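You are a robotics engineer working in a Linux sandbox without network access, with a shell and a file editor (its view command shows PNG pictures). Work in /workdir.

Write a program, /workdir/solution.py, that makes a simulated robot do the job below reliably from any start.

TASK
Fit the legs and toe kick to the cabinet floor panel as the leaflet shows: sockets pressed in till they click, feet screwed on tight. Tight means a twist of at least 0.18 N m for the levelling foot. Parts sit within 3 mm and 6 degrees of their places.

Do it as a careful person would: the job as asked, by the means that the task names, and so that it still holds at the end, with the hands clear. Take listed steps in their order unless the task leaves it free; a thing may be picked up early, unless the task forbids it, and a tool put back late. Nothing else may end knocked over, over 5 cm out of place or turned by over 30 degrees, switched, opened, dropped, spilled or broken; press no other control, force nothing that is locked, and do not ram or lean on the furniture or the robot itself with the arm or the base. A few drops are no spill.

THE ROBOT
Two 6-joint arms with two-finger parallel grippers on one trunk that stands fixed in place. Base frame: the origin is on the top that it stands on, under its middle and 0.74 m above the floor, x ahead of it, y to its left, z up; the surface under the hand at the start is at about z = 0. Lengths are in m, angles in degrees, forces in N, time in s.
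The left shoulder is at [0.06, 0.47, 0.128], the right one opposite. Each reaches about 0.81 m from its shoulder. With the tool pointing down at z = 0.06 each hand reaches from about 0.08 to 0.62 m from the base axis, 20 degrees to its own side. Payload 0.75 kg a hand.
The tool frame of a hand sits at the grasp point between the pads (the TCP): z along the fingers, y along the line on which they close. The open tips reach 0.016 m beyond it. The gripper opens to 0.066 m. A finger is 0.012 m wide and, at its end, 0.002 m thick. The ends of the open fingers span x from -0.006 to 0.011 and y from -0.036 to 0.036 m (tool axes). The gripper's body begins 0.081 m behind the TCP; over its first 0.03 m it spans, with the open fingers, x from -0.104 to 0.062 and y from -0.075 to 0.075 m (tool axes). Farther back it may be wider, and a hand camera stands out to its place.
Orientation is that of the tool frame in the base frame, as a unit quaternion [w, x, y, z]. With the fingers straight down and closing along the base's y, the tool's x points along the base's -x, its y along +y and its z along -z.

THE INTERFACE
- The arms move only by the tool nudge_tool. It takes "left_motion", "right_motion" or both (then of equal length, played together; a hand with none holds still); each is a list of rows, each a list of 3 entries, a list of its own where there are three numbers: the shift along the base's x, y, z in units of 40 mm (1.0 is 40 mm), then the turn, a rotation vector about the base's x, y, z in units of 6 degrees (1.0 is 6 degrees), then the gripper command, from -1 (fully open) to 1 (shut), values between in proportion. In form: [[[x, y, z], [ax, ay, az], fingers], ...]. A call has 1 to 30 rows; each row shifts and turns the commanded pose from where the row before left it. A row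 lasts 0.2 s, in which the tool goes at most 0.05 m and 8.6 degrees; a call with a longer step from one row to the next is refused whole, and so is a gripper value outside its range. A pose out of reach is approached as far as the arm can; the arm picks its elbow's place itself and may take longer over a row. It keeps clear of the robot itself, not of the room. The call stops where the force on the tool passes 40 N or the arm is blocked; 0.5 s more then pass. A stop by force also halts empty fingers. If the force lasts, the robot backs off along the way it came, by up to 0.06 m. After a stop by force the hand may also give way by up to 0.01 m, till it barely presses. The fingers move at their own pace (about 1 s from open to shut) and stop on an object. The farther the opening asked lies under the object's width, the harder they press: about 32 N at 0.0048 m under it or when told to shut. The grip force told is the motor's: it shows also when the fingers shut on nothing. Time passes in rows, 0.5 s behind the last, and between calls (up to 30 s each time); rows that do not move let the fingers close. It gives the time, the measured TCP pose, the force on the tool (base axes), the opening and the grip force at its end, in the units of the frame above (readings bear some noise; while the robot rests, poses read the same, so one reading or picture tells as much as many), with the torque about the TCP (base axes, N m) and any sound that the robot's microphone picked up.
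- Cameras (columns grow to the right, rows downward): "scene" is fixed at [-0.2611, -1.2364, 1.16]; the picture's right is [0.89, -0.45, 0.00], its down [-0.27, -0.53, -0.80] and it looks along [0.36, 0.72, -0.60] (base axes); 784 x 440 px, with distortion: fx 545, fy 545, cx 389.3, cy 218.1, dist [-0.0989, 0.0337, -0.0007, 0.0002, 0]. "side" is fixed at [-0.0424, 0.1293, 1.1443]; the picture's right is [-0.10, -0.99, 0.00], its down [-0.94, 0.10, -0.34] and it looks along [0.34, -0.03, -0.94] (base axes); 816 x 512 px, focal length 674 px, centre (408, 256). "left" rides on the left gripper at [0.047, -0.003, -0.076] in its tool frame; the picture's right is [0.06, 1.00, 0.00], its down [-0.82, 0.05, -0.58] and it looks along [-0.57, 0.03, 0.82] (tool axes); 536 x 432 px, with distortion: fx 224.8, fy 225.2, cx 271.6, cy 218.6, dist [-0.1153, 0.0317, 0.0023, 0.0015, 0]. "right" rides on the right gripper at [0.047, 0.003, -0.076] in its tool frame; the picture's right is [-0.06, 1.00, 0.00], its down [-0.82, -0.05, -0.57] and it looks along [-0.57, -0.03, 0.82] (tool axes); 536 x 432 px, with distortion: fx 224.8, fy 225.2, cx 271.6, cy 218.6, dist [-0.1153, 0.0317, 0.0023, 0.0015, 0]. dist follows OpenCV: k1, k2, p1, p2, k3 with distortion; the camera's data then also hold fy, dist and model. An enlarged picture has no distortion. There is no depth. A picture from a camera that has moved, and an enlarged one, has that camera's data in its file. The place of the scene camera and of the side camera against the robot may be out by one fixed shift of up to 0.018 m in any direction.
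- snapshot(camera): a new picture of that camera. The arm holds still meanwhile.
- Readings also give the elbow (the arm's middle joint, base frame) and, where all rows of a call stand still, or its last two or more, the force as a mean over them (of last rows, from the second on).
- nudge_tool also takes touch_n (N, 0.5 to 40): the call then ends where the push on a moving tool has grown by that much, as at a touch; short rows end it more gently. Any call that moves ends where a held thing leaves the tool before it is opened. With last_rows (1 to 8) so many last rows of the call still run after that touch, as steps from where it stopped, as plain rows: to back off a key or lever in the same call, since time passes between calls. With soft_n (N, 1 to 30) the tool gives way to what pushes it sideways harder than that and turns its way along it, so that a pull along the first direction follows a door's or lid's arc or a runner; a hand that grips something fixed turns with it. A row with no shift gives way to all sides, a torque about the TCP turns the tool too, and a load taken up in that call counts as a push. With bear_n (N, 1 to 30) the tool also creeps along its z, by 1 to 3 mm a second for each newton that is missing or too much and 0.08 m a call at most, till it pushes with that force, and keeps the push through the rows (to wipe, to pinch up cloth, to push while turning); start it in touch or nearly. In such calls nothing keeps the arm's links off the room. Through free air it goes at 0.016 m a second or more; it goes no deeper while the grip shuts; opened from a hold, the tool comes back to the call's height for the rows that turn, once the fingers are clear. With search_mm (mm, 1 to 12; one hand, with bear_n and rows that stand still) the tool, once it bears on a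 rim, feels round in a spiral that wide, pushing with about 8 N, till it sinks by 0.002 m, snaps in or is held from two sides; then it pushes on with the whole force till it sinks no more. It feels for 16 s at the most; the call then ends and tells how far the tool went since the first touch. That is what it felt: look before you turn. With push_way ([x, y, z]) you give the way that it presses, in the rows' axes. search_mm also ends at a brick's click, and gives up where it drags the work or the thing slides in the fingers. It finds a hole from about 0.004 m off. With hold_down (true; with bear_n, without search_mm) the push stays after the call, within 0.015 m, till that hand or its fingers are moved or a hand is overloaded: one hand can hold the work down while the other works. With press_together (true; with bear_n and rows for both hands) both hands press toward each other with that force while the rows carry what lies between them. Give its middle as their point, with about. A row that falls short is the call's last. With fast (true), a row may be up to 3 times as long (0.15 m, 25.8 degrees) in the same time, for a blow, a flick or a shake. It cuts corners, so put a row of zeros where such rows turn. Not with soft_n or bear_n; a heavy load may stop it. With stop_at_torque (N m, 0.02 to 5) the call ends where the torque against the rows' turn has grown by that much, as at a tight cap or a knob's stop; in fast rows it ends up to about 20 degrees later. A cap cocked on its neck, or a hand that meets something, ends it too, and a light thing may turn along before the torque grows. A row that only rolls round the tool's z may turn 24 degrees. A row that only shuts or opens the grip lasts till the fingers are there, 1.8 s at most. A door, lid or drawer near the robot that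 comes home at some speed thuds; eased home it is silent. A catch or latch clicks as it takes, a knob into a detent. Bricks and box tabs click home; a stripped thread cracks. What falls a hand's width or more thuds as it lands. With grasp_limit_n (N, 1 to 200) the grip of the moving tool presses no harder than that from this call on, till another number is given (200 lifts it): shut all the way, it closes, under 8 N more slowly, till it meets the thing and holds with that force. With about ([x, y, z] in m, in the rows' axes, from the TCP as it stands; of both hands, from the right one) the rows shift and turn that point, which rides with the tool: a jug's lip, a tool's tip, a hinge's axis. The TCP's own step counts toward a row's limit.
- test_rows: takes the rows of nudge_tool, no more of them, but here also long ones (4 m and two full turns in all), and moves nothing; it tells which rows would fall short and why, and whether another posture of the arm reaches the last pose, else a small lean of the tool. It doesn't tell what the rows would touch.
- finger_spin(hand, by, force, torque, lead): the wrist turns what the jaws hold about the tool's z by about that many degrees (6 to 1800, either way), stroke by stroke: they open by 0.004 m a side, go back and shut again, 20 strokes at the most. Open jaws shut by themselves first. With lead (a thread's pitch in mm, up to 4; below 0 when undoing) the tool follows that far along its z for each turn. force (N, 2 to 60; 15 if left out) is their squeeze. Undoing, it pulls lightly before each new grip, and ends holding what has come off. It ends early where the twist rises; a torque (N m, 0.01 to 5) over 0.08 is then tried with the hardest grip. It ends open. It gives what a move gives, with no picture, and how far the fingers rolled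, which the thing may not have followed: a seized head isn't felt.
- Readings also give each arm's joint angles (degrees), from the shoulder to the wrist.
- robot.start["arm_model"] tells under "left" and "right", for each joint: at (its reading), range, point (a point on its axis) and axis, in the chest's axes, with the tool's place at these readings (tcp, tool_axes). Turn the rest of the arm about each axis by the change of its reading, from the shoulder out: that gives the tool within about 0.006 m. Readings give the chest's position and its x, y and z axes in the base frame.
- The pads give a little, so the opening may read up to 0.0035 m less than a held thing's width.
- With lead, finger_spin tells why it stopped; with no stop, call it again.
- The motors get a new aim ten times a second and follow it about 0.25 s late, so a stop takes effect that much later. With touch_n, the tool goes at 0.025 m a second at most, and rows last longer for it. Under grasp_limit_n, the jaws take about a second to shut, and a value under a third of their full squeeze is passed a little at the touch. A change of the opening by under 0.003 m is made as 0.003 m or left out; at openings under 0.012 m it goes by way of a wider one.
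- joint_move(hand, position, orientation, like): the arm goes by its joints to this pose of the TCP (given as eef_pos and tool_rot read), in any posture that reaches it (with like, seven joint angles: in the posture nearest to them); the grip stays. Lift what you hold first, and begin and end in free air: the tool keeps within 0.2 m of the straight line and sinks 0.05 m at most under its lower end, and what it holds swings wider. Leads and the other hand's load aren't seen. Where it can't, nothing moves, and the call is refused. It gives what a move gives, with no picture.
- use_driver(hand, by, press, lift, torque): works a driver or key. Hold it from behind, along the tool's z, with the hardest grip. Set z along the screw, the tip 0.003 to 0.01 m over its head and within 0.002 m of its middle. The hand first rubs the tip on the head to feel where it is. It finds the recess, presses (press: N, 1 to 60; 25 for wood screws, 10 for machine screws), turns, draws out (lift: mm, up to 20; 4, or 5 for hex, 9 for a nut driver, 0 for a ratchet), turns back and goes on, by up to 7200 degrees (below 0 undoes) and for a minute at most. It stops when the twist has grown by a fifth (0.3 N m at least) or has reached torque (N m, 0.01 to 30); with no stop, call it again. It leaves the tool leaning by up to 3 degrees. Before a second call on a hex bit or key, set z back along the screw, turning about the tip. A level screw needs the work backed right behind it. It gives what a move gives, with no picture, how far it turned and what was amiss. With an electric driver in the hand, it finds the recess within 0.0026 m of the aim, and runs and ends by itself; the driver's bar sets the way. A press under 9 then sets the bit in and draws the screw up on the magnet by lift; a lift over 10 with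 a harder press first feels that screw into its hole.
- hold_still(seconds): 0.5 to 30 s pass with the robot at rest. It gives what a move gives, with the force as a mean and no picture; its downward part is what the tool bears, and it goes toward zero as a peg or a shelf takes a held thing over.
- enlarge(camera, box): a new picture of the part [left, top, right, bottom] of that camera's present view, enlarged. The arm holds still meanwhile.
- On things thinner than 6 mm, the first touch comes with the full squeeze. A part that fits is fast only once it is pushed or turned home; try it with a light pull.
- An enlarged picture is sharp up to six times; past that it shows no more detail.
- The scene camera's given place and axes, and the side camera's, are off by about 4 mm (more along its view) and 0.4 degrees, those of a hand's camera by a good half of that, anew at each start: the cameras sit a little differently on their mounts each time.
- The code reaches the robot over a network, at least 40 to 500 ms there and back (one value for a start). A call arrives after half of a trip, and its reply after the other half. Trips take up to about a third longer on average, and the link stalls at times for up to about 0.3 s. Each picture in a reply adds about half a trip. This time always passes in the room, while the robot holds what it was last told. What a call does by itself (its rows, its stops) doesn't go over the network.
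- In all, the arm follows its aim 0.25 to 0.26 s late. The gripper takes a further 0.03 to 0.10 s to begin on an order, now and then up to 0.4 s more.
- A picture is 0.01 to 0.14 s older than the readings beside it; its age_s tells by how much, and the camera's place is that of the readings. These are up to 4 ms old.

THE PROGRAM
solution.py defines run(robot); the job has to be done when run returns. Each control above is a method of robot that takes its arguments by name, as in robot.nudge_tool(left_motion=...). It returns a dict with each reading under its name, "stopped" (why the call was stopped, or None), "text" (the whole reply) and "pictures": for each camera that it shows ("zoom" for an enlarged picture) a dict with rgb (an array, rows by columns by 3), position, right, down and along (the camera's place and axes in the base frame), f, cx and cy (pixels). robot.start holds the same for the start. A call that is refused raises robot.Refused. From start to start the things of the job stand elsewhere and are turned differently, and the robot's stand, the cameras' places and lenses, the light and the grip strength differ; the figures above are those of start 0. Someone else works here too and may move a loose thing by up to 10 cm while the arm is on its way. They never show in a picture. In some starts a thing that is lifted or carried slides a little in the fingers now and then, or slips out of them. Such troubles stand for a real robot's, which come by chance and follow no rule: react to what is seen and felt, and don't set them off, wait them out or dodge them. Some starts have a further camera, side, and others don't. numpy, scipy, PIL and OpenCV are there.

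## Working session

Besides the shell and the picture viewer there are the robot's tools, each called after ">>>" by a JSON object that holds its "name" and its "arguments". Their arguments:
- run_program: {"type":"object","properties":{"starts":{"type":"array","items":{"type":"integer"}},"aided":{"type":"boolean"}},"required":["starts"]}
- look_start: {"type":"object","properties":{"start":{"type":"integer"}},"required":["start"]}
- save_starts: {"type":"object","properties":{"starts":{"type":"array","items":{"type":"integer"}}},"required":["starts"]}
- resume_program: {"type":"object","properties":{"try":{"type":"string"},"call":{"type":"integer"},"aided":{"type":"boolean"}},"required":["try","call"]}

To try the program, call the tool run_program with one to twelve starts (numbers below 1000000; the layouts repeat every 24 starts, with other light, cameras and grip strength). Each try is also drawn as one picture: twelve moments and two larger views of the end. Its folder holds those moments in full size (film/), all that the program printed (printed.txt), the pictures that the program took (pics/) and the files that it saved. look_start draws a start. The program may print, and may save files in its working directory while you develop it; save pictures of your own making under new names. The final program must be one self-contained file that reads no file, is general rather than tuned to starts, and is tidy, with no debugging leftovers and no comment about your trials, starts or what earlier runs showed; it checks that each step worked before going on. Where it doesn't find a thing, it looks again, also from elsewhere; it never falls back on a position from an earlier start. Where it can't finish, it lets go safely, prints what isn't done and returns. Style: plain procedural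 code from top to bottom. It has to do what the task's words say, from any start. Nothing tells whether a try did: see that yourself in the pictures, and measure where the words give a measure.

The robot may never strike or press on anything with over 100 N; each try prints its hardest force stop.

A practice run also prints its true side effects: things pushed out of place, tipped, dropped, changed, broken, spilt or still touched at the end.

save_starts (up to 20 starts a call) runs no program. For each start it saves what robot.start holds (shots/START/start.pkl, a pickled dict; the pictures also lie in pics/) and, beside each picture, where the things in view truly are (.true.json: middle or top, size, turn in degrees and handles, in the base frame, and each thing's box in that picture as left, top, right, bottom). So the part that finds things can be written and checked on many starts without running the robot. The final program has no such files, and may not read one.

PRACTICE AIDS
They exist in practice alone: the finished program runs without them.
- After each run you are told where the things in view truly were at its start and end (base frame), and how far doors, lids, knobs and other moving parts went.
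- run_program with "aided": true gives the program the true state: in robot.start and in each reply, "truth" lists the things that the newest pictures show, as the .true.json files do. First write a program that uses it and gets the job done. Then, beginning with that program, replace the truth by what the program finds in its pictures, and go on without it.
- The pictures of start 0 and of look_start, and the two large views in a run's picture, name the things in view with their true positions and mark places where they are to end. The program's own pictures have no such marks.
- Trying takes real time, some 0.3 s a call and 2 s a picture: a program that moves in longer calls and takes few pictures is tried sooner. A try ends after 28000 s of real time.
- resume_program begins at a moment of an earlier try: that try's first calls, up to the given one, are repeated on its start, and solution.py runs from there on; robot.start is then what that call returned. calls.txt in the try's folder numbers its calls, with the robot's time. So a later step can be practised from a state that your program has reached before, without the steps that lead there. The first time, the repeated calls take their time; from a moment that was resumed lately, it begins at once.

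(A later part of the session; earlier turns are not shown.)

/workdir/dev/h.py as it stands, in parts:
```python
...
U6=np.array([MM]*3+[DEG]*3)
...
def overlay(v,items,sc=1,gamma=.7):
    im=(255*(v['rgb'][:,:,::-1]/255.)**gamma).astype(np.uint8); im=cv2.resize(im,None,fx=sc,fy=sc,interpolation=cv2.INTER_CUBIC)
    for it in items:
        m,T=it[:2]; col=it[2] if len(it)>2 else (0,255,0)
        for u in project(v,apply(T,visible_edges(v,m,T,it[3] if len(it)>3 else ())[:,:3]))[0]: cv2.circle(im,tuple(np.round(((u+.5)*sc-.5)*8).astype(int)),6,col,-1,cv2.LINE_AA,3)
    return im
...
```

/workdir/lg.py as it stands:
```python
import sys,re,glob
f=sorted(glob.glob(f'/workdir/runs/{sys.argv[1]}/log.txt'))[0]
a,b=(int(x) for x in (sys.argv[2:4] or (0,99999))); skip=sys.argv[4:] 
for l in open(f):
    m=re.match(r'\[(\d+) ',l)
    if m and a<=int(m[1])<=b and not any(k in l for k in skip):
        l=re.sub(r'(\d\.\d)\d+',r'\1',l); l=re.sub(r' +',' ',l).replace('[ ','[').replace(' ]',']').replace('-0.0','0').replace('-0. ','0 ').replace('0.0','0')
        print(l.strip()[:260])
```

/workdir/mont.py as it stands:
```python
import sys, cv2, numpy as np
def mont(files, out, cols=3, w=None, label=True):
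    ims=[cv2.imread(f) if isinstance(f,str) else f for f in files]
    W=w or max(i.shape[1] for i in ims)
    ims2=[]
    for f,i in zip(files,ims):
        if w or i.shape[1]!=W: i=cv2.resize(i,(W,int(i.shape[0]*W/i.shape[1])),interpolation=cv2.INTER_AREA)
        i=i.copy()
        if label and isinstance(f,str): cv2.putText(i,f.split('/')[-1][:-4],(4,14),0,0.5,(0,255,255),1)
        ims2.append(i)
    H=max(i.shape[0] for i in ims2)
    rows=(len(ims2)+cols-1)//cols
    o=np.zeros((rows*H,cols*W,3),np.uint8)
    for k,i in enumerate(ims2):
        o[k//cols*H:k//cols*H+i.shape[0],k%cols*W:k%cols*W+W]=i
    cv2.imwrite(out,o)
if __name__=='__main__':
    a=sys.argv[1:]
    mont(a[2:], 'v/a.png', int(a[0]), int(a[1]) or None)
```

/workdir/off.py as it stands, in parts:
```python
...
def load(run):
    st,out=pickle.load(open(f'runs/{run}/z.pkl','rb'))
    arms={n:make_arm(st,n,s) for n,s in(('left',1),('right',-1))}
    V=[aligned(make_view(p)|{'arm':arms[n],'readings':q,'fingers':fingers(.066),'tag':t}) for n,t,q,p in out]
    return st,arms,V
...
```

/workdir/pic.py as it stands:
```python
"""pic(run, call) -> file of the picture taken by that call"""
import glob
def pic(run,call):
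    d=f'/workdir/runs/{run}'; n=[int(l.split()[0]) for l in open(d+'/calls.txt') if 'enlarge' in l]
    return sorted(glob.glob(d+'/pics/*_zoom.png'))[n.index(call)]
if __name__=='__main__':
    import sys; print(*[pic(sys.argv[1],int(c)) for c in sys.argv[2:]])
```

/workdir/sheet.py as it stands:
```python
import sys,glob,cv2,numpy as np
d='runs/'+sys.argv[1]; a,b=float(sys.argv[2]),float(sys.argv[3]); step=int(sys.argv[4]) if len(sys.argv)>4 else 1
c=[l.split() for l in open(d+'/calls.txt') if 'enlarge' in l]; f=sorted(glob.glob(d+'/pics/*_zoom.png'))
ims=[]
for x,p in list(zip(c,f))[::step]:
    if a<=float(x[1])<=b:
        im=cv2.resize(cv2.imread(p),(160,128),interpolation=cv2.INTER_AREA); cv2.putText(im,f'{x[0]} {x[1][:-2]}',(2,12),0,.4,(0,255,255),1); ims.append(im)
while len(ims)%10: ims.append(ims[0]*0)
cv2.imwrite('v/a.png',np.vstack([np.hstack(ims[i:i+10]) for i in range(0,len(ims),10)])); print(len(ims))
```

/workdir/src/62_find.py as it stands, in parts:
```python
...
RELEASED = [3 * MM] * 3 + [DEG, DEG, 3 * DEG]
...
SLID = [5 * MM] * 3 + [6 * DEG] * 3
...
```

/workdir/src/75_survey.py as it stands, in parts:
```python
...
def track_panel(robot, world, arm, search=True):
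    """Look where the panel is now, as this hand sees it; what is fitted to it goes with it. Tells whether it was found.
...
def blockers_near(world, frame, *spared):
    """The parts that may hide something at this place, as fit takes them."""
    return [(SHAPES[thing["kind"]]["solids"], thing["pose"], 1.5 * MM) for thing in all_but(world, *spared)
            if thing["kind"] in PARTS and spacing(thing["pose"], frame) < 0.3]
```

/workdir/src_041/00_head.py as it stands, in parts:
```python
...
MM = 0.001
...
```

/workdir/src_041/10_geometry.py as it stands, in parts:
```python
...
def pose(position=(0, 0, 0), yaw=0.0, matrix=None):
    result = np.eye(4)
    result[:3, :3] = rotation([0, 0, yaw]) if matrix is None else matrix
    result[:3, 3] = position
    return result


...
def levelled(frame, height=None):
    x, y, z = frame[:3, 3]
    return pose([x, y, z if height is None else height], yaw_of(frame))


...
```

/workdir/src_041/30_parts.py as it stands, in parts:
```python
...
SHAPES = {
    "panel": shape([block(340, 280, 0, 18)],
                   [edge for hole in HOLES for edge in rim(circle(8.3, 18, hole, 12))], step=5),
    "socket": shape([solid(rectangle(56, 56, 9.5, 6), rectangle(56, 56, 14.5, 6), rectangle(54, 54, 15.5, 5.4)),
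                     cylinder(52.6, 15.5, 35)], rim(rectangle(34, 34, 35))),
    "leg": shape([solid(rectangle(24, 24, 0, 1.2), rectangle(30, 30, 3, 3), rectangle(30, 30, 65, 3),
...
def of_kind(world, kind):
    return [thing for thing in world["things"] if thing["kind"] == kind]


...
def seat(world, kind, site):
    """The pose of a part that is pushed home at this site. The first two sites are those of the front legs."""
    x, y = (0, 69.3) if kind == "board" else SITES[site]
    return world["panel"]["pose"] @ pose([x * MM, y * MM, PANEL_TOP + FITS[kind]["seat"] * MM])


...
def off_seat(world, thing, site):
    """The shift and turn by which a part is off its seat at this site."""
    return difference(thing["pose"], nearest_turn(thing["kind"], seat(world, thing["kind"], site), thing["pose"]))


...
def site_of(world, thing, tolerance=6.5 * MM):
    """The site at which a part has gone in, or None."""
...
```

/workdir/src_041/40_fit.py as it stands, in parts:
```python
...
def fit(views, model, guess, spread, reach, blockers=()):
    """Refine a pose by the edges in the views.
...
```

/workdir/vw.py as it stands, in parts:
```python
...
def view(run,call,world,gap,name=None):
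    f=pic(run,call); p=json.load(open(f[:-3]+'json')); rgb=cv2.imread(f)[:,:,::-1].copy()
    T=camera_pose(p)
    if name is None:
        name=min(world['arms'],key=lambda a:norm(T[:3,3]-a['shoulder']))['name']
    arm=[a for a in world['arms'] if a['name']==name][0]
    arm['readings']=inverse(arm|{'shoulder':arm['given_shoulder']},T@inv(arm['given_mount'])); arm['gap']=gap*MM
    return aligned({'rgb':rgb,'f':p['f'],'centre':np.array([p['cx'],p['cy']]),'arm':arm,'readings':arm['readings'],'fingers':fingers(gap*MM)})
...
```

```bash
cd /workdir && python lg.py 044_start150 440 640 'in far' settle checkpoint '  turn' 'regrip' ' call ' | cut -c1-170 | head -90; sed -n 515,535p runs/043_start150/calls.txt | tr '\n' ';'
```

```text
[440 704] in near [-0.5 1.7 5.5 0.4 0.2 -0.1] [-2.4 4.5 -1.6] [0 1.2 -0.2 0 0.4 -0.1] 3.0
[441 705] in held [0.5 0 -0.5 -0.1 0 -0.1] [3.2 -6.1 4.1] [0 1. 0.2 0 0 0.1] 6.5
[442 706] in held [1.0 -0.7 -0.5 -0.8 -0.3 -0.1] [3.4 -6.5 9.4] [0 2.0 -0.2 0 0.3 0.1] 6.6
[443 708] inserted board True True -0.6 misses 0 force 6
[447 716] across 1.2 [0.5 0.5 0.3 0.4 0.1 0.2] -1
[448 716] panel True 0.8 0.6 [1.2 -0.3 0.2 0 0 0]
[448 716] seated board 0 True [-0.4 0.1 -0.4 0 0 0.1] None
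[448 716] plan foot 0 0 right 0 0 [0.3 -0.2 -0.] [0.3 -0.1 0.1]
[451 725] seen foot 0.6 [-0.2 0.5 0.6 0 0 0.] 0.6
[453 728] gap 51.3 [-0.3 -0.2 0.1 0.1 0 0.1]
[455 732] panel True 0.9 0.6 [-1.0 0.1 0.5 0 0.1 0]
[457 734] load foot 0.7 [-0.2 0.1 0 0.1 0 -0.] 0.7
[458 734] panel False 0.9 0.6 [0.2 0 0 0. 0 0]
[461 738] in near [-0.5 -0.4 10.9 -0.5 0.3 0.1] [-1.6 -1.8 1.7] [0 0.3 0.3 -0.1 -0.2 0.1] 3.0
[462 739] in near [-0.5 -0.2 7.0 -0.8 0.6 0.1] [-2.7 -3.3 0.7] [0. 0.1 0.3 -0.1 -0.4 0.3] 3.0
[463 740] in held [-0.9 -0.4 -0.9 -0.4 0.3 0.1] [6.4 8.3 6.1] [0 -0.2 0.6 0 -0.4 0.1] 6.0
[464 741] in held [-1.2 -1.1 -0.6 0.1 -0.1 0.1] [5.5 7.2 10.1] [0 0.3 0.9 0 -0.6 0.1] 6.0
[465 742] inserted foot True True -0.7 misses 0 force 7
[468 745] left foot 0.6 [0.4 1.5 0 0 0 -0.] 0.6
[469 745] panel True 0.9 0.6 [0 0.2 0.1 0 0 0]
[469 745] seated foot 0 False [-0.7 0 -0.6 0 -0.1 0.] None
[469 745] strokes right 0 320
[471 752] seen foot 0.6 [0.2 -0.5 -0.2 0. 0 0.] 0.6
[506 833] left foot 0.6 [-0.4 0.7 -0.5 0 0 0.] 0.6
[507 833] panel True 0.9 0.6 [-0.3 -0.1 0 0 0 0]
[507 833] screwed True 1088 -0.5 True None
[507 833] plan foot 0.3 0.3 right 0 0 [0.4 -0.2 -0.] [0.4 -0.1 0.1]
[509 837] seen foot 0.6 [-0.3 0 0.4 0 0 0.] 0.6
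[511 840] gap 51.5 [0.2 0.2 -0.7 0 0. -0.1]
[513 844] panel True 1.0 0.7 [0 -0.2 -0.4 0 0 0]
[515 845] load foot 0.7 [-0.1 0.1 0 0 -0.1 -0.] 0.7
[516 845] panel False 1.0 0.6 [0 -0.2 -0.4 0 0 0]
[521 851] in near [-1.0 -1.5 14.3 -0.2 0 0] [-2.5 -2.6 -3.8] [0 0.3 -0.3 0.2 0.1 0] 3.0
[522 852] in near [-0.2 -0.7 14.6 0 -0.2 0] [-7.7 -7.4 -3.7] [0 0.6 -0.1 0.3 0 0] 3.0
[523 854] in near [0.5 1.8 14.5 0.5 -0.4 -0.1] [1.6 1.4 1.8] [0 0.8 0 0.1 0.3 -0.2] 3.0
[524 855] in near [-1.4 0 14.2 0.1 0 0.1] [-5.1 -4.4 -0.4] [0 1.1 0 -0.1 0.1 0] 3.0
[525 856] in near [-0.3 -1.4 12.4 -0.4 -0.1 0.1] [-5.3 -4.8 -0.3] [0 1.1 0.1 0.1 -0.1 0] 3.0
[526 857] in near [1. -0.3 9.8 -0.2 -0.3 0.1] [-2.3 -2.4 1.7] [0 1.2 0.2 0.3 0 0.2] 3.0
[527 858] in held [0.3 0.9 1.2 0 0 0.1] [4.9 5.2 5.3] [-0.2 1.1 0.1 0 0.2 0] 7.4
[528 860] in held [1.6 2.3 1. 0.6 -0.7 0.1] [8.3 8.2 12.6] [-0.2 1.7 0.4 0 0 0.1] 7.5
[529 861] inserted foot True True 1.0 misses 0 force 10
[532 864] left foot 0.6 [-1.0 -0.8 0 -0.4 0.4 -0.] 0.6
[533 864] panel True 0.9 0.7 [0 0.4 0.5 0 0 0]
[533 864] seated foot 2 False [0.6 1.2 0.4 0 0 0.] None
[533 864] strokes right 0 320
[535 870] seen foot 0.6 [0.3 -0.2 0.5 0 0 0.] 0.6
[569 951] left foot 0.7 [-0.5 0.2 -0.4 -0.2 0.4 -0.] 0.7
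[570 951] panel True 1.0 0.7 [0.1 0 0 0 0. 0]
[570 951] screwed True 1088 0.5 True None
[570 951] plan foot inf 3.5 right 0 0 [0.5 -0.3 0.] [0.3 0 0]
[572 965] seen foot 0.6 [-0.1 0.4 0 0 0 -0.] 0.6
[575 969] gap 51.5 [-1.7 0.5 -2.5 0 0.6 0.3]
[578 977] load foot 0.8 [0 0.7 0 0 -0.2 0.] 0.8
[581 981] down [-0.4 0.9 -0.2 0.1 -0.2 0.1]
[584 984] left foot 0.6 [-0.5 -0.5 0 0 0 0.] 0.6
[584 984] plan foot 0.2 0.2 left 0 0 [0.3 0 0] [0.4 0.1 0.1]
[587 994] seen foot 0.7 [0.8 0.2 0 0 0 0.] 0.7
[590 998] gap 51.5 [-0.3 0.4 -2.0 -0.2 0.6 0.2]
[592 1003] panel True 1.0 0.7 [0.3 0 -0.3 0 0 0]
[594 1004] load foot 0.8 [0 0.3 0.1 0 0.3 0.] 0.8
[595 1004] panel False 1.0 0.7 [0 -0.1 -0.4 0 0 0]
[598 1008] in near [0.3 0.4 12.4 -0.1 0 -0.2] [2.9 -2.6 1.5] [0 0.9 -0.6 0 0.7 0.4] 3.0
[599 1009] in near [0 0.3 12. -0.1 0 0] [2.7 -1.9 2.8] [0 1.1 -0.5 0.1 0.7 0.4] 3.0
[600 1010] in near [-0.7 0.9 9.5 0.1 0.3 0] [-1.7 1.9 1.9] [0 1.2 -0.5 0.2 0.5 0.3] 3.0
[601 1012] in held [1.2 0 1.9 -0.1 -0.2 0] [2.5 -1.7 2.8] [0 1. -0.3 0 0.4 0] 6.5
[602 1013] in held [1.5 -0.8 0 -0.2 -0.2 0] [0.3 0 7.7] [0 1.2 0.1 0 -0.4 0] 6.6
[603 1014] in held [1.4 -1.0 -0.2 -0.3 -0.4 0] [5.1 -3.6 13.4] [0 2.0 -0.2 0. 0.6 0] 5.5
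[604 1015] inserted foot True True -0.2 misses 0 force 10
[607 1017] left foot 0.7 [-0.5 1.0 0 0 0 -0.] 0.7
[608 1017] panel True 1.0 0.7 [0 0.2 0.1 0 0 0]
[608 1017] seated foot 3 False [0.7 0 0 0 0 0.] None
[608 1017] strokes left 0 320
[610 1024] seen foot 0.7 [-1.0 0.7 -0.1 0 0 0.] 0.7
[638 1097] left foot 0.7 [0.6 -0.2 0 0 0.1 -0.] 0.7
[639 1097] panel True 1.0 0.7 [-0.1 0 0 0 0 0]
[639 1097] screwed True 1088 0.1 True None
[639 1097] plan foot inf 3.5 right 0 0 [0.2 -0.3 0.] [0.3 0 0]
515 860.8 s nudge_tool;516 860.9 s enlarge;517 862.5 s nudge_tool;518 862.6 s enlarge;519 863.0 s enlarge;520 864.9 s nudge_tool;521 868.3 s nudge_tool;522 870.7 s nudge_tool;523 870.8 s enlarge;524 872.7 s nudge_tool;525 873.9 s nudge_tool;526 875.7 s nudge_tool;527 877.1 s nudge_tool;528 877.1 s enlarge;529 881.5 s nudge_tool;530 881.5 s enlarge;531 882.8 s nudge_tool;532 884.5 s nudge_tool;533 888.9 s nudge_tool;534 888.9 s enlarge;535 890.6 s nudge_tool;
```

```bash
cd /workdir && ls runs/043_start150/pics/*_zoom.png | wc -l; ls runs/043_start150/pics | head -8; ls runs/043_start150/pics | tail -3; grep -c enlarge runs/043_start150/calls.txt; awk '$1>=425 && $1<=600 {printf "%s:%d%s ", $1,$2, ($4=="enlarge"?"E":"")}' runs/043_start150/calls.txt
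```

```text
223
000_left.json
000_left.png
000_right.json
000_right.png
000_scene.json
000_scene.png
000_side.json
000_side.png
997_zoom.png
999_zoom.json
999_zoom.png
223
425:699 426:706 427:706E 428:706E 429:711 430:715 431:715E 432:716 433:718 434:722 435:722E 436:723 437:724E 438:724E 439:725 440:726 441:727 442:728 443:729 444:731 445:732 446:734 447:735 448:735E 449:735E 450:742 451:742E 452:743 453:744 454:745 455:746 456:748 457:749 458:756 459:759 460:760 461:763 462:765 463:766 464:774 465:777 466:779 467:783 468:784 469:785 470:792 471:795 472:796 473:800 474:801 475:802 476:803 477:805 478:812 479:813 480:815 481:816 482:816 483:818 484:818E 485:818E 486:822 487:822E 488:823 489:825 490:829 491:829E 492:830 493:830E 494:831E 495:832 496:833 497:834 498:835 499:836 500:838 501:839 502:840 503:841 504:842 505:844 506:845 507:847 508:848 509:848E 510:849E 511:853 512:853E 513:854 514:856 515:860 516:860E 517:862 518:862E 519:863E 520:864 521:868 522:870 523:870E 524:872 525:873 526:875 527:877 528:877E 529:881 530:881E 531:882 532:884 533:888 534:888E 535:890 536:890E 537:890E 538:892 539:895 540:897 541:898E 542:899 543:900 544:902 545:903 546:903E 547:907 548:907E 549:909 550:910 551:911 552:912 553:913 554:915 555:921 556:921E 557:923 558:923E 559:923E 560:925 561:930 562:933 563:933E 564:934 565:935 566:937 567:938 568:938E 569:942 570:943E 571:944 572:945 573:950 574:950E 575:952 576:952E 577:952E 578:953 579:957 580:960 581:960E 582:961 583:962 584:964 585:965 586:965E 587:969 588:969E 589:971 590:972 591:979 592:981 593:982E 594:983 595:983E 596:983E 597:985 598:991 599:993 600:995 
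```

```bash
cd /workdir && sed -i "s#sorted(glob.glob(d+'/pics/\*_zoom.png'))#sorted(glob.glob(d+'/pics/*_zoom.png'),key=lambda f:int(f.split('/')[-1].split('_')[0]))#" pic.py sheet.py && python sheet.py 043_start150 700 940; python pic.py 043_start150 493 494 509 510
```

```text
40
/workdir/runs/043_start150/pics/543_zoom.png /workdir/runs/043_start150/pics/544_zoom.png /workdir/runs/043_start150/pics/560_zoom.png /workdir/runs/043_start150/pics/561_zoom.png
```

View /workdir/v/a.png

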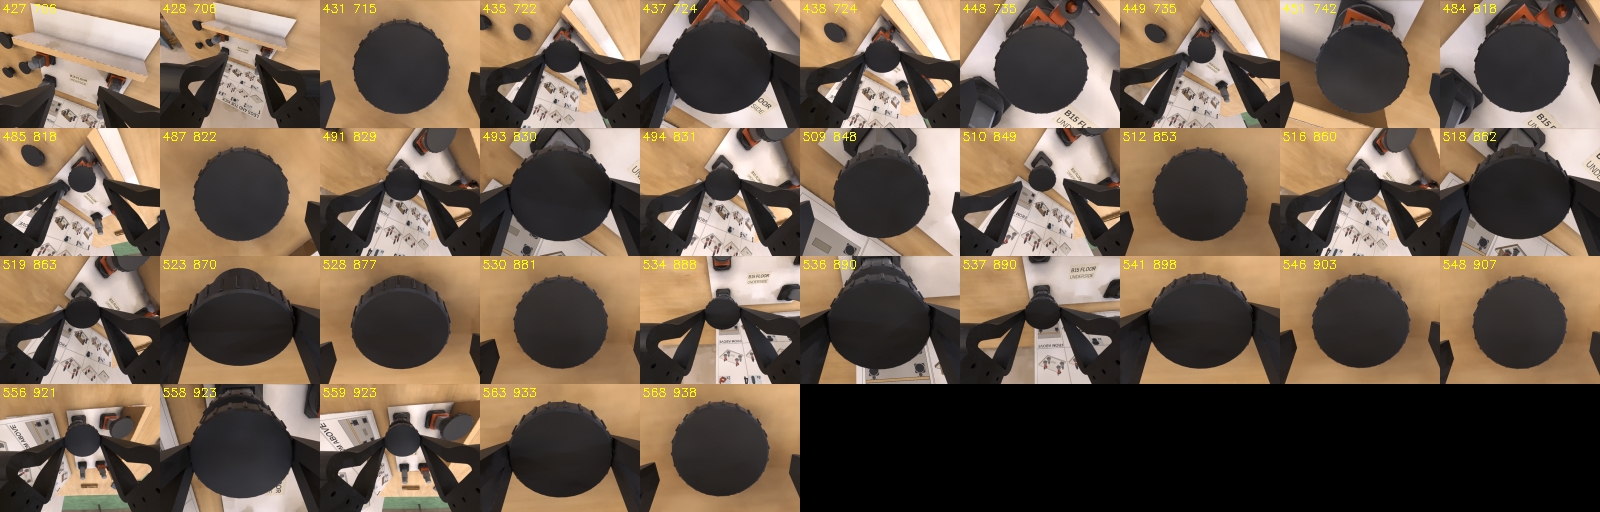

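```bash
cd /workdir && cat > d13.py <<'EOF'
from vw import *
from mont import mont
np.set_printoptions(suppress=True,linewidth=250,precision=1)
w=pickle.load(open('runs/044_start150/ck533.pkl','rb'))
run='043_start150'
ft=[t for t in of_kind(w,'foot') if t['site']==2][0]
S.log=lambda *a: print(*a)
ims=[]
for r,(a,b) in (('044_start150',(532,533)),(run,(509,510))):
    v=view(r,a,w,66,'right'); v['blockers']+=blockers_near(w,ft['pose'],ft)
    for sh in ([0,0,0],[3,3,0],[-3,-3,0],[0,0,5]):
        f,q=fit([v],SHAPES['foot'],pose(np.array(sh)*MM)@seat(w,'foot',2),RELEASED,4*MM); print(r,round(q,2),off_seat(w,ft|{'pose':f},2)/U6)
    f,q=fit([v],SHAPES['foot'],seat(w,'foot',2),SLID,7*MM); print('wide',round(q,2),off_seat(w,ft|{'pose':f},2)/U6)
    ims.append(overlay(v,[(SHAPES['foot'],f),(SHAPES['leg'],seat(w,'leg',2),(0,0,255),[(SHAPES['foot']['solids'],f,0)]),(SHAPES['socket'],seat(w,'socket',2),(255,0,0),[(SHAPES['foot']['solids'],f,0)])],1,.6))
    v2=view(r,b,w,66,'right'); S.look=lambda *a: v2
    import copy; w2=copy.deepcopy(w); f2=[t for t in of_kind(w2,'foot') if t['site']==2][0]; f2['site']=None; f2['pose']=levelled(f)
    track_panel(None,w2,w2['arms'][1]); print(off_seat(w2,f2,2)/U6,site_of(w2,f2))
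    ims.append(overlay(v2,[(SHAPES['panel'],w2['panel']['pose'])],1,.6))
mont(ims,'v/a.png',4,440)
EOF
python d13.py
```

```text
044_start150 0.69 [ 0.1  0.4  0.2 -0.6  0.5  0. ]
044_start150 0.67 [ 0.3  0.5  0.2 -0.4  0.3  0. ]
044_start150 0.49 [-0.4 -0.2  1.6  0.1 -0.1 -0. ]
044_start150 0.48 [-0.2 -0.1  1.9  0.2  0.1 -0. ]
wide 0.7 [-0.1  0.2  0.3 -0.9  0.8  0. ]
  panel True 1.0 0.71 [-0.5 -0.7 -0.2  0.   0.  -0. ]
[ 0.4  0.9  0.5  0.  -0.1 -0. ] 2
043_start150 0.07 [ 1.1 -0.1  0.3  0.   0.  -0. ]
043_start150 0.5 [ 5.1  5.6  0.7 -0.3  0.2  0. ]
043_start150 0.1 [-3.2 -1.9 -0.2 -0.  -0.   0. ]
043_start150 0.29 [ 2.1  2.7  6.4 -0.1  0.2  0. ]
wide 0.58 [ 4.   4.5  1.5 -3.1  2.5  0. ]
  panel True 1.0 0.7 [-0.6 -1.  -0.3  0.   0.   0.1]
[ 4.2  5.3  1.9  0.  -0.1 -0. ] None
```

View /workdir/v/a.png

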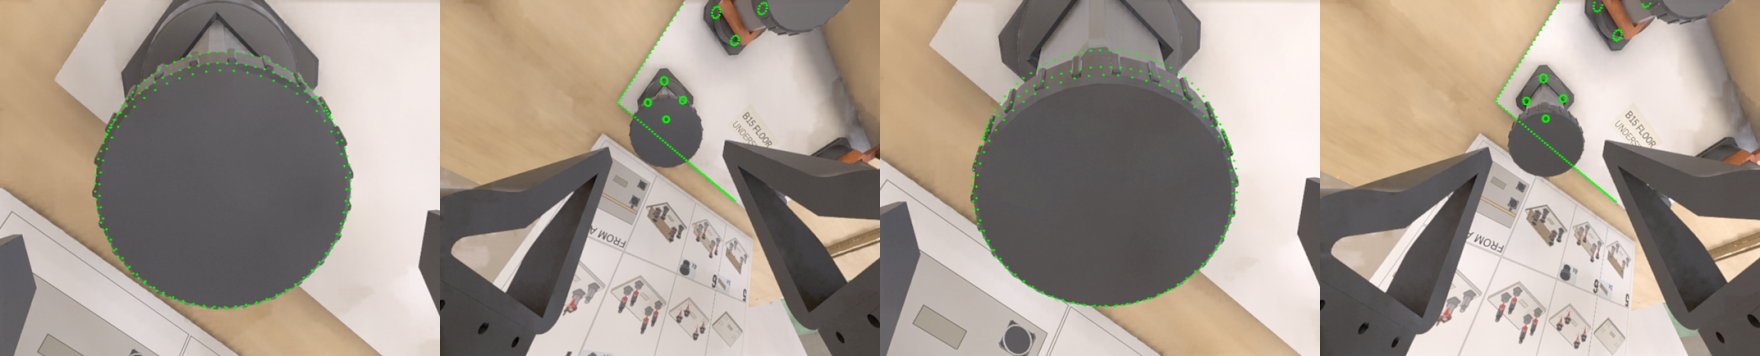

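```bash
cd /workdir && ls && wc -l src/* && cat src/00_head.py src/30_parts.py
```

```text
across.pkl
acrossfits.pkl
an1.pkl
an1.py
an2.py
an3.py
an4.py
an5.py
an6.py
an7.py
b1.py
b2.py
b3.py
b4.py
build.py
c1.py
c2.py
c3.py
conc.txt
d1.py
d10.py
d11.py
d12.py
d13.py
d2.py
d3.py
d4.pkl
d4.py
d5.py
d6.py
d7.py
d8.py
d8.txt
d9.py
dev
dims.py
e.py
ed.py
feat.pkl
final_043.py
k1.py
k2.py
k3.py
k4.py
kin0.py
kin1.py
l1.py
l2.py
l3.py
lay.py
lg.py
lib.py
lint.py
mem.py
mon.sh
mont.py
mv.py
off.py
p30.txt
p31.txt
pic.py
pics
pl.py
pl2.py
plot.py
pm.py
q1.py
runs
sheet.py
shots
sol_031.py
solution.py
src
src_030
src_031
src_034
src_038
src_041
src_old1
st1.py
start0
sv.py
t1.py
t2.py
t3.pkl
t3.py
t4.py
truth.py
v
vw.py
   15 src/00_head.py
   58 src/10_geometry.py
   64 src/20_shapes.py
  133 src/30_parts.py
  117 src/40_fit.py
  253 src/50_arm.py
  100 src/60_search.py
  125 src/62_find.py
   54 src/65_calib.py
  181 src/70_plan.py
  180 src/75_survey.py
  393 src/80_handle.py
   85 src/90_main.py
 1758 total
"""Fits sockets, legs, clips, toe kick and feet to a cabinet floor panel, guided by the hand cameras."""

from functools import cache

import cv2
import numpy as np
from numpy.linalg import inv, norm
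from scipy.optimize import least_squares
from scipy.spatial import ConvexHull
from scipy.spatial.transform import Rotation

MM = 0.001
DEG = np.pi / 180
UP = np.array([0.0, 0.0, 1.0])
FAINT_EDGE = 0.008


# ---------------------------------------------------------------- the things of the job

PANEL_TOP = 18 * MM
SITES = [(-125, 12), (125, 12), (-125, -98), (125, -98)]
HOLES = [(x + dx, y + dy) for x, y in SITES for dx in (-16, 16) for dy in (-16, 16)]
EYES = [(-125, -19.3), (125, -19.3)]

SHAPES = {
    "panel": shape([block(340, 280, 0, 18)],
                   [edge for hole in HOLES for edge in rim(circle(8.3, 18, hole, 12))], step=5),
    "socket": shape([solid(rectangle(56, 56, 9.5, 6), rectangle(56, 56, 14.5, 6), rectangle(54, 54, 15.5, 5.4)),
                     cylinder(52.6, 15.5, 35)], rim(rectangle(34, 34, 35))),
    "leg": shape([solid(rectangle(24, 24, 0, 1.2), rectangle(30, 30, 3, 3), rectangle(30, 30, 65, 3),
                        rectangle(28, 28, 66, 2.4)), solid(circle(25.7, 66), circle(25.7, 86), circle(23, 88))]),
    "clip": shape([block(40, 40, 0, 14), block(14, 24.5, 0, 7.3, centre=(0, 32.25)),
                   solid(circle(7.8, 7.3, (0, 38), 12), circle(7.8, 24, (0, 38), 12), circle(3, 30, (0, 38), 12))],
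                  rim(rectangle(31, 31, 14))),
    "foot": shape([solid(circle(53, 25), circle(53, 35), circle(51, 36)), cylinder(35, 0, 25)]),
    "board": shape([block(340, 16, 0, 92)] + [cylinder(17.8, 38, 53, eye, 16) for eye in EYES]
                   + [block(40, 1.5, 35, 54.5, centre=(x, -8.75)) for x, _ in EYES],
                   [edge for eye in EYES for edge in rim(circle(9.5, 53, eye, 12))], step=3),
    "leaflet": shape([solid(rectangle(160, 430, 0, centre=(80, 0)), rectangle(10, 430, 270, centre=(150, 0)))],
                     step=20),
    "pole": shape([cylinder(120, 0, 45, sides=12), cylinder(76, 45, 600, sides=12)], step=20),
    "pedestal": shape([cylinder(210, 0, 25, sides=12), cylinder(185, 25, 110, sides=12),
                       cylinder(145, 110, 300, sides=12)], step=20),
}
PARTS = {"socket": 4, "leg": 4, "clip": 2, "board": 1, "foot": 4}
TURNS_ALIKE = {"socket": 4, "leg": 4, "clip": 1, "board": 1, "foot": 8}

# The ways to grip each part (mm and degrees): the spot between the fingertips, the width there, the opening to come
# with and the headings that the hand may have. A part is fitted in the first; the second gets it out of a tight corner.
ANY_HEADING = range(0, 360, 45)
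GRIPS = {
    "socket": [((0, 0, 22), 52, 66, ANY_HEADING)],
    "leg": [((0, 0, 50), 30, 54, (0, 90, 180, 270)), ((0, 0, 73), 25.7, 44, ANY_HEADING)],
    "clip": [((0, 0, 6), 40, 60, (90, 270)), ((0, 38, 17), 7.8, 28, ANY_HEADING)],
    "board": [((0, 0, 70), 16, 46, (0, 180))],
    "foot": [((0, 0, 27), 52, 66, ANY_HEADING)],
}

# For each part (mm and N): its height over the panel's top when it is pushed home; how far above that it may first
# touch, is guided, and may seem to be when it will go no deeper; how hard it is tried till it is guided and how hard
# it is pressed. A foot is screwed on from there.
FITS = {
    "socket": {"seat": -9, "touch": 9, "guided": 7.7, "slack": 1.2, "trial": 11, "force": 33},
    "leg": {"seat": 6, "touch": 20, "guided": 14, "slack": 2.5, "trial": 9, "force": 25},
    "clip": {"seat": 26, "touch": 68, "guided": 43, "slack": 2.5, "trial": 4, "force": 14},
    "board": {"seat": 0, "touch": 17.5, "guided": 9, "slack": 4, "trial": 4, "force": 14},
    "foot": {"seat": 81, "touch": 13, "guided": 10, "slack": 2.5, "trial": 4, "force": 8},
}
THREAD_PITCH = 3 * MM
THREAD_LENGTH = 9 * MM

HAND_BODY = [block(54, 152, -104, -73), block(56, 50, -138, -86, centre=(-85, 0)),
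             block(26, 26, -100, -72, centre=(52, 0)), block(68, 68, -200, -104)]


def fingers(gap):
    """The two fingers in the tool's frame."""
    inner = gap / MM / 2
    return [solid(rectangle(13, 2, 16, centre=(0, side * (inner + 1))),
                  *(rectangle(60, 22, z, centre=(0, side * (inner + 23))) for z in (-52, -80))) for side in (-1, 1)]


def corners_of(kind, frame):
    return apply(frame, np.concatenate([body["corners"] for body in SHAPES[kind]["solids"]]))


def of_kind(world, kind):
    return [thing for thing in world["things"] if thing["kind"] == kind]


def all_but(world, *spared):
    return [thing for thing in world["things"] if all(thing is not own for own in spared)]


def distance_to(points, things):
    """For each point about how far it is from the nearest of these things; below zero inside one."""
    nearest = np.full(len(points), np.inf)
    for thing in things:
        local = apply(inv(thing["pose"]), points)
        for body in SHAPES[thing["kind"]]["solids"]:
            nearest = np.minimum(nearest, (local @ body["faces"][:, :3].T + body["faces"][:, 3]).max(axis=1))
    return nearest


def over_panel(world, frame):
    return distance_to([[*frame[:2, 3], PANEL_TOP / 2]], [world["panel"]])[0] < 0


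def nearest_turn(kind, frame, like):
    """Of the poses in which a part looks the same, the one that is turned most like another."""
    turn = yaw_of(inv(like) @ frame)
    period = 2 * np.pi / TURNS_ALIKE[kind]
    return frame @ pose(yaw=(0 if kind == "foot" else wrapped(turn, period)) - turn)


def all_turns(kind, frame):
    return [frame @ pose(yaw=turn) for turn in np.linspace(0, 2 * np.pi, TURNS_ALIKE[kind], endpoint=False)]


def seat(world, kind, site):
    """The pose of a part that is pushed home at this site. The first two sites are those of the front legs."""
    x, y = (0, 69.3) if kind == "board" else SITES[site]
    return world["panel"]["pose"] @ pose([x * MM, y * MM, PANEL_TOP + FITS[kind]["seat"] * MM])


def free_sites(world, kind):
    return [site for site in range(PARTS[kind]) if all(thing["site"] != site for thing in of_kind(world, kind))]


def off_seat(world, thing, site):
    """The shift and turn by which a part is off its seat at this site."""
    return difference(thing["pose"], nearest_turn(thing["kind"], seat(world, thing["kind"], site), thing["pose"]))


def centred(world, thing, site):
    """The part's pose, shifted and turned to its seat at this site, as seen from above."""
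    return displaced(thing["pose"], -off_seat(world, thing, site) * [1, 1, 0, 0, 0, 1])


def site_of(world, thing, tolerance=6.5 * MM):
    """The site at which a part has gone in, or None."""
    kind, frame = thing["kind"], thing["pose"]
    for site in range(PARTS[kind]):
        shifts = corners_of(kind, frame) - corners_of(kind, centred(world, thing, site))
        sunk = off_seat(world, thing, site)[2] < FITS[kind]["guided"] * MM
        if sunk and norm(shifts, axis=1).max() < tolerance and tilt_of(frame) < 8 * DEG:
            return site
    return None
```

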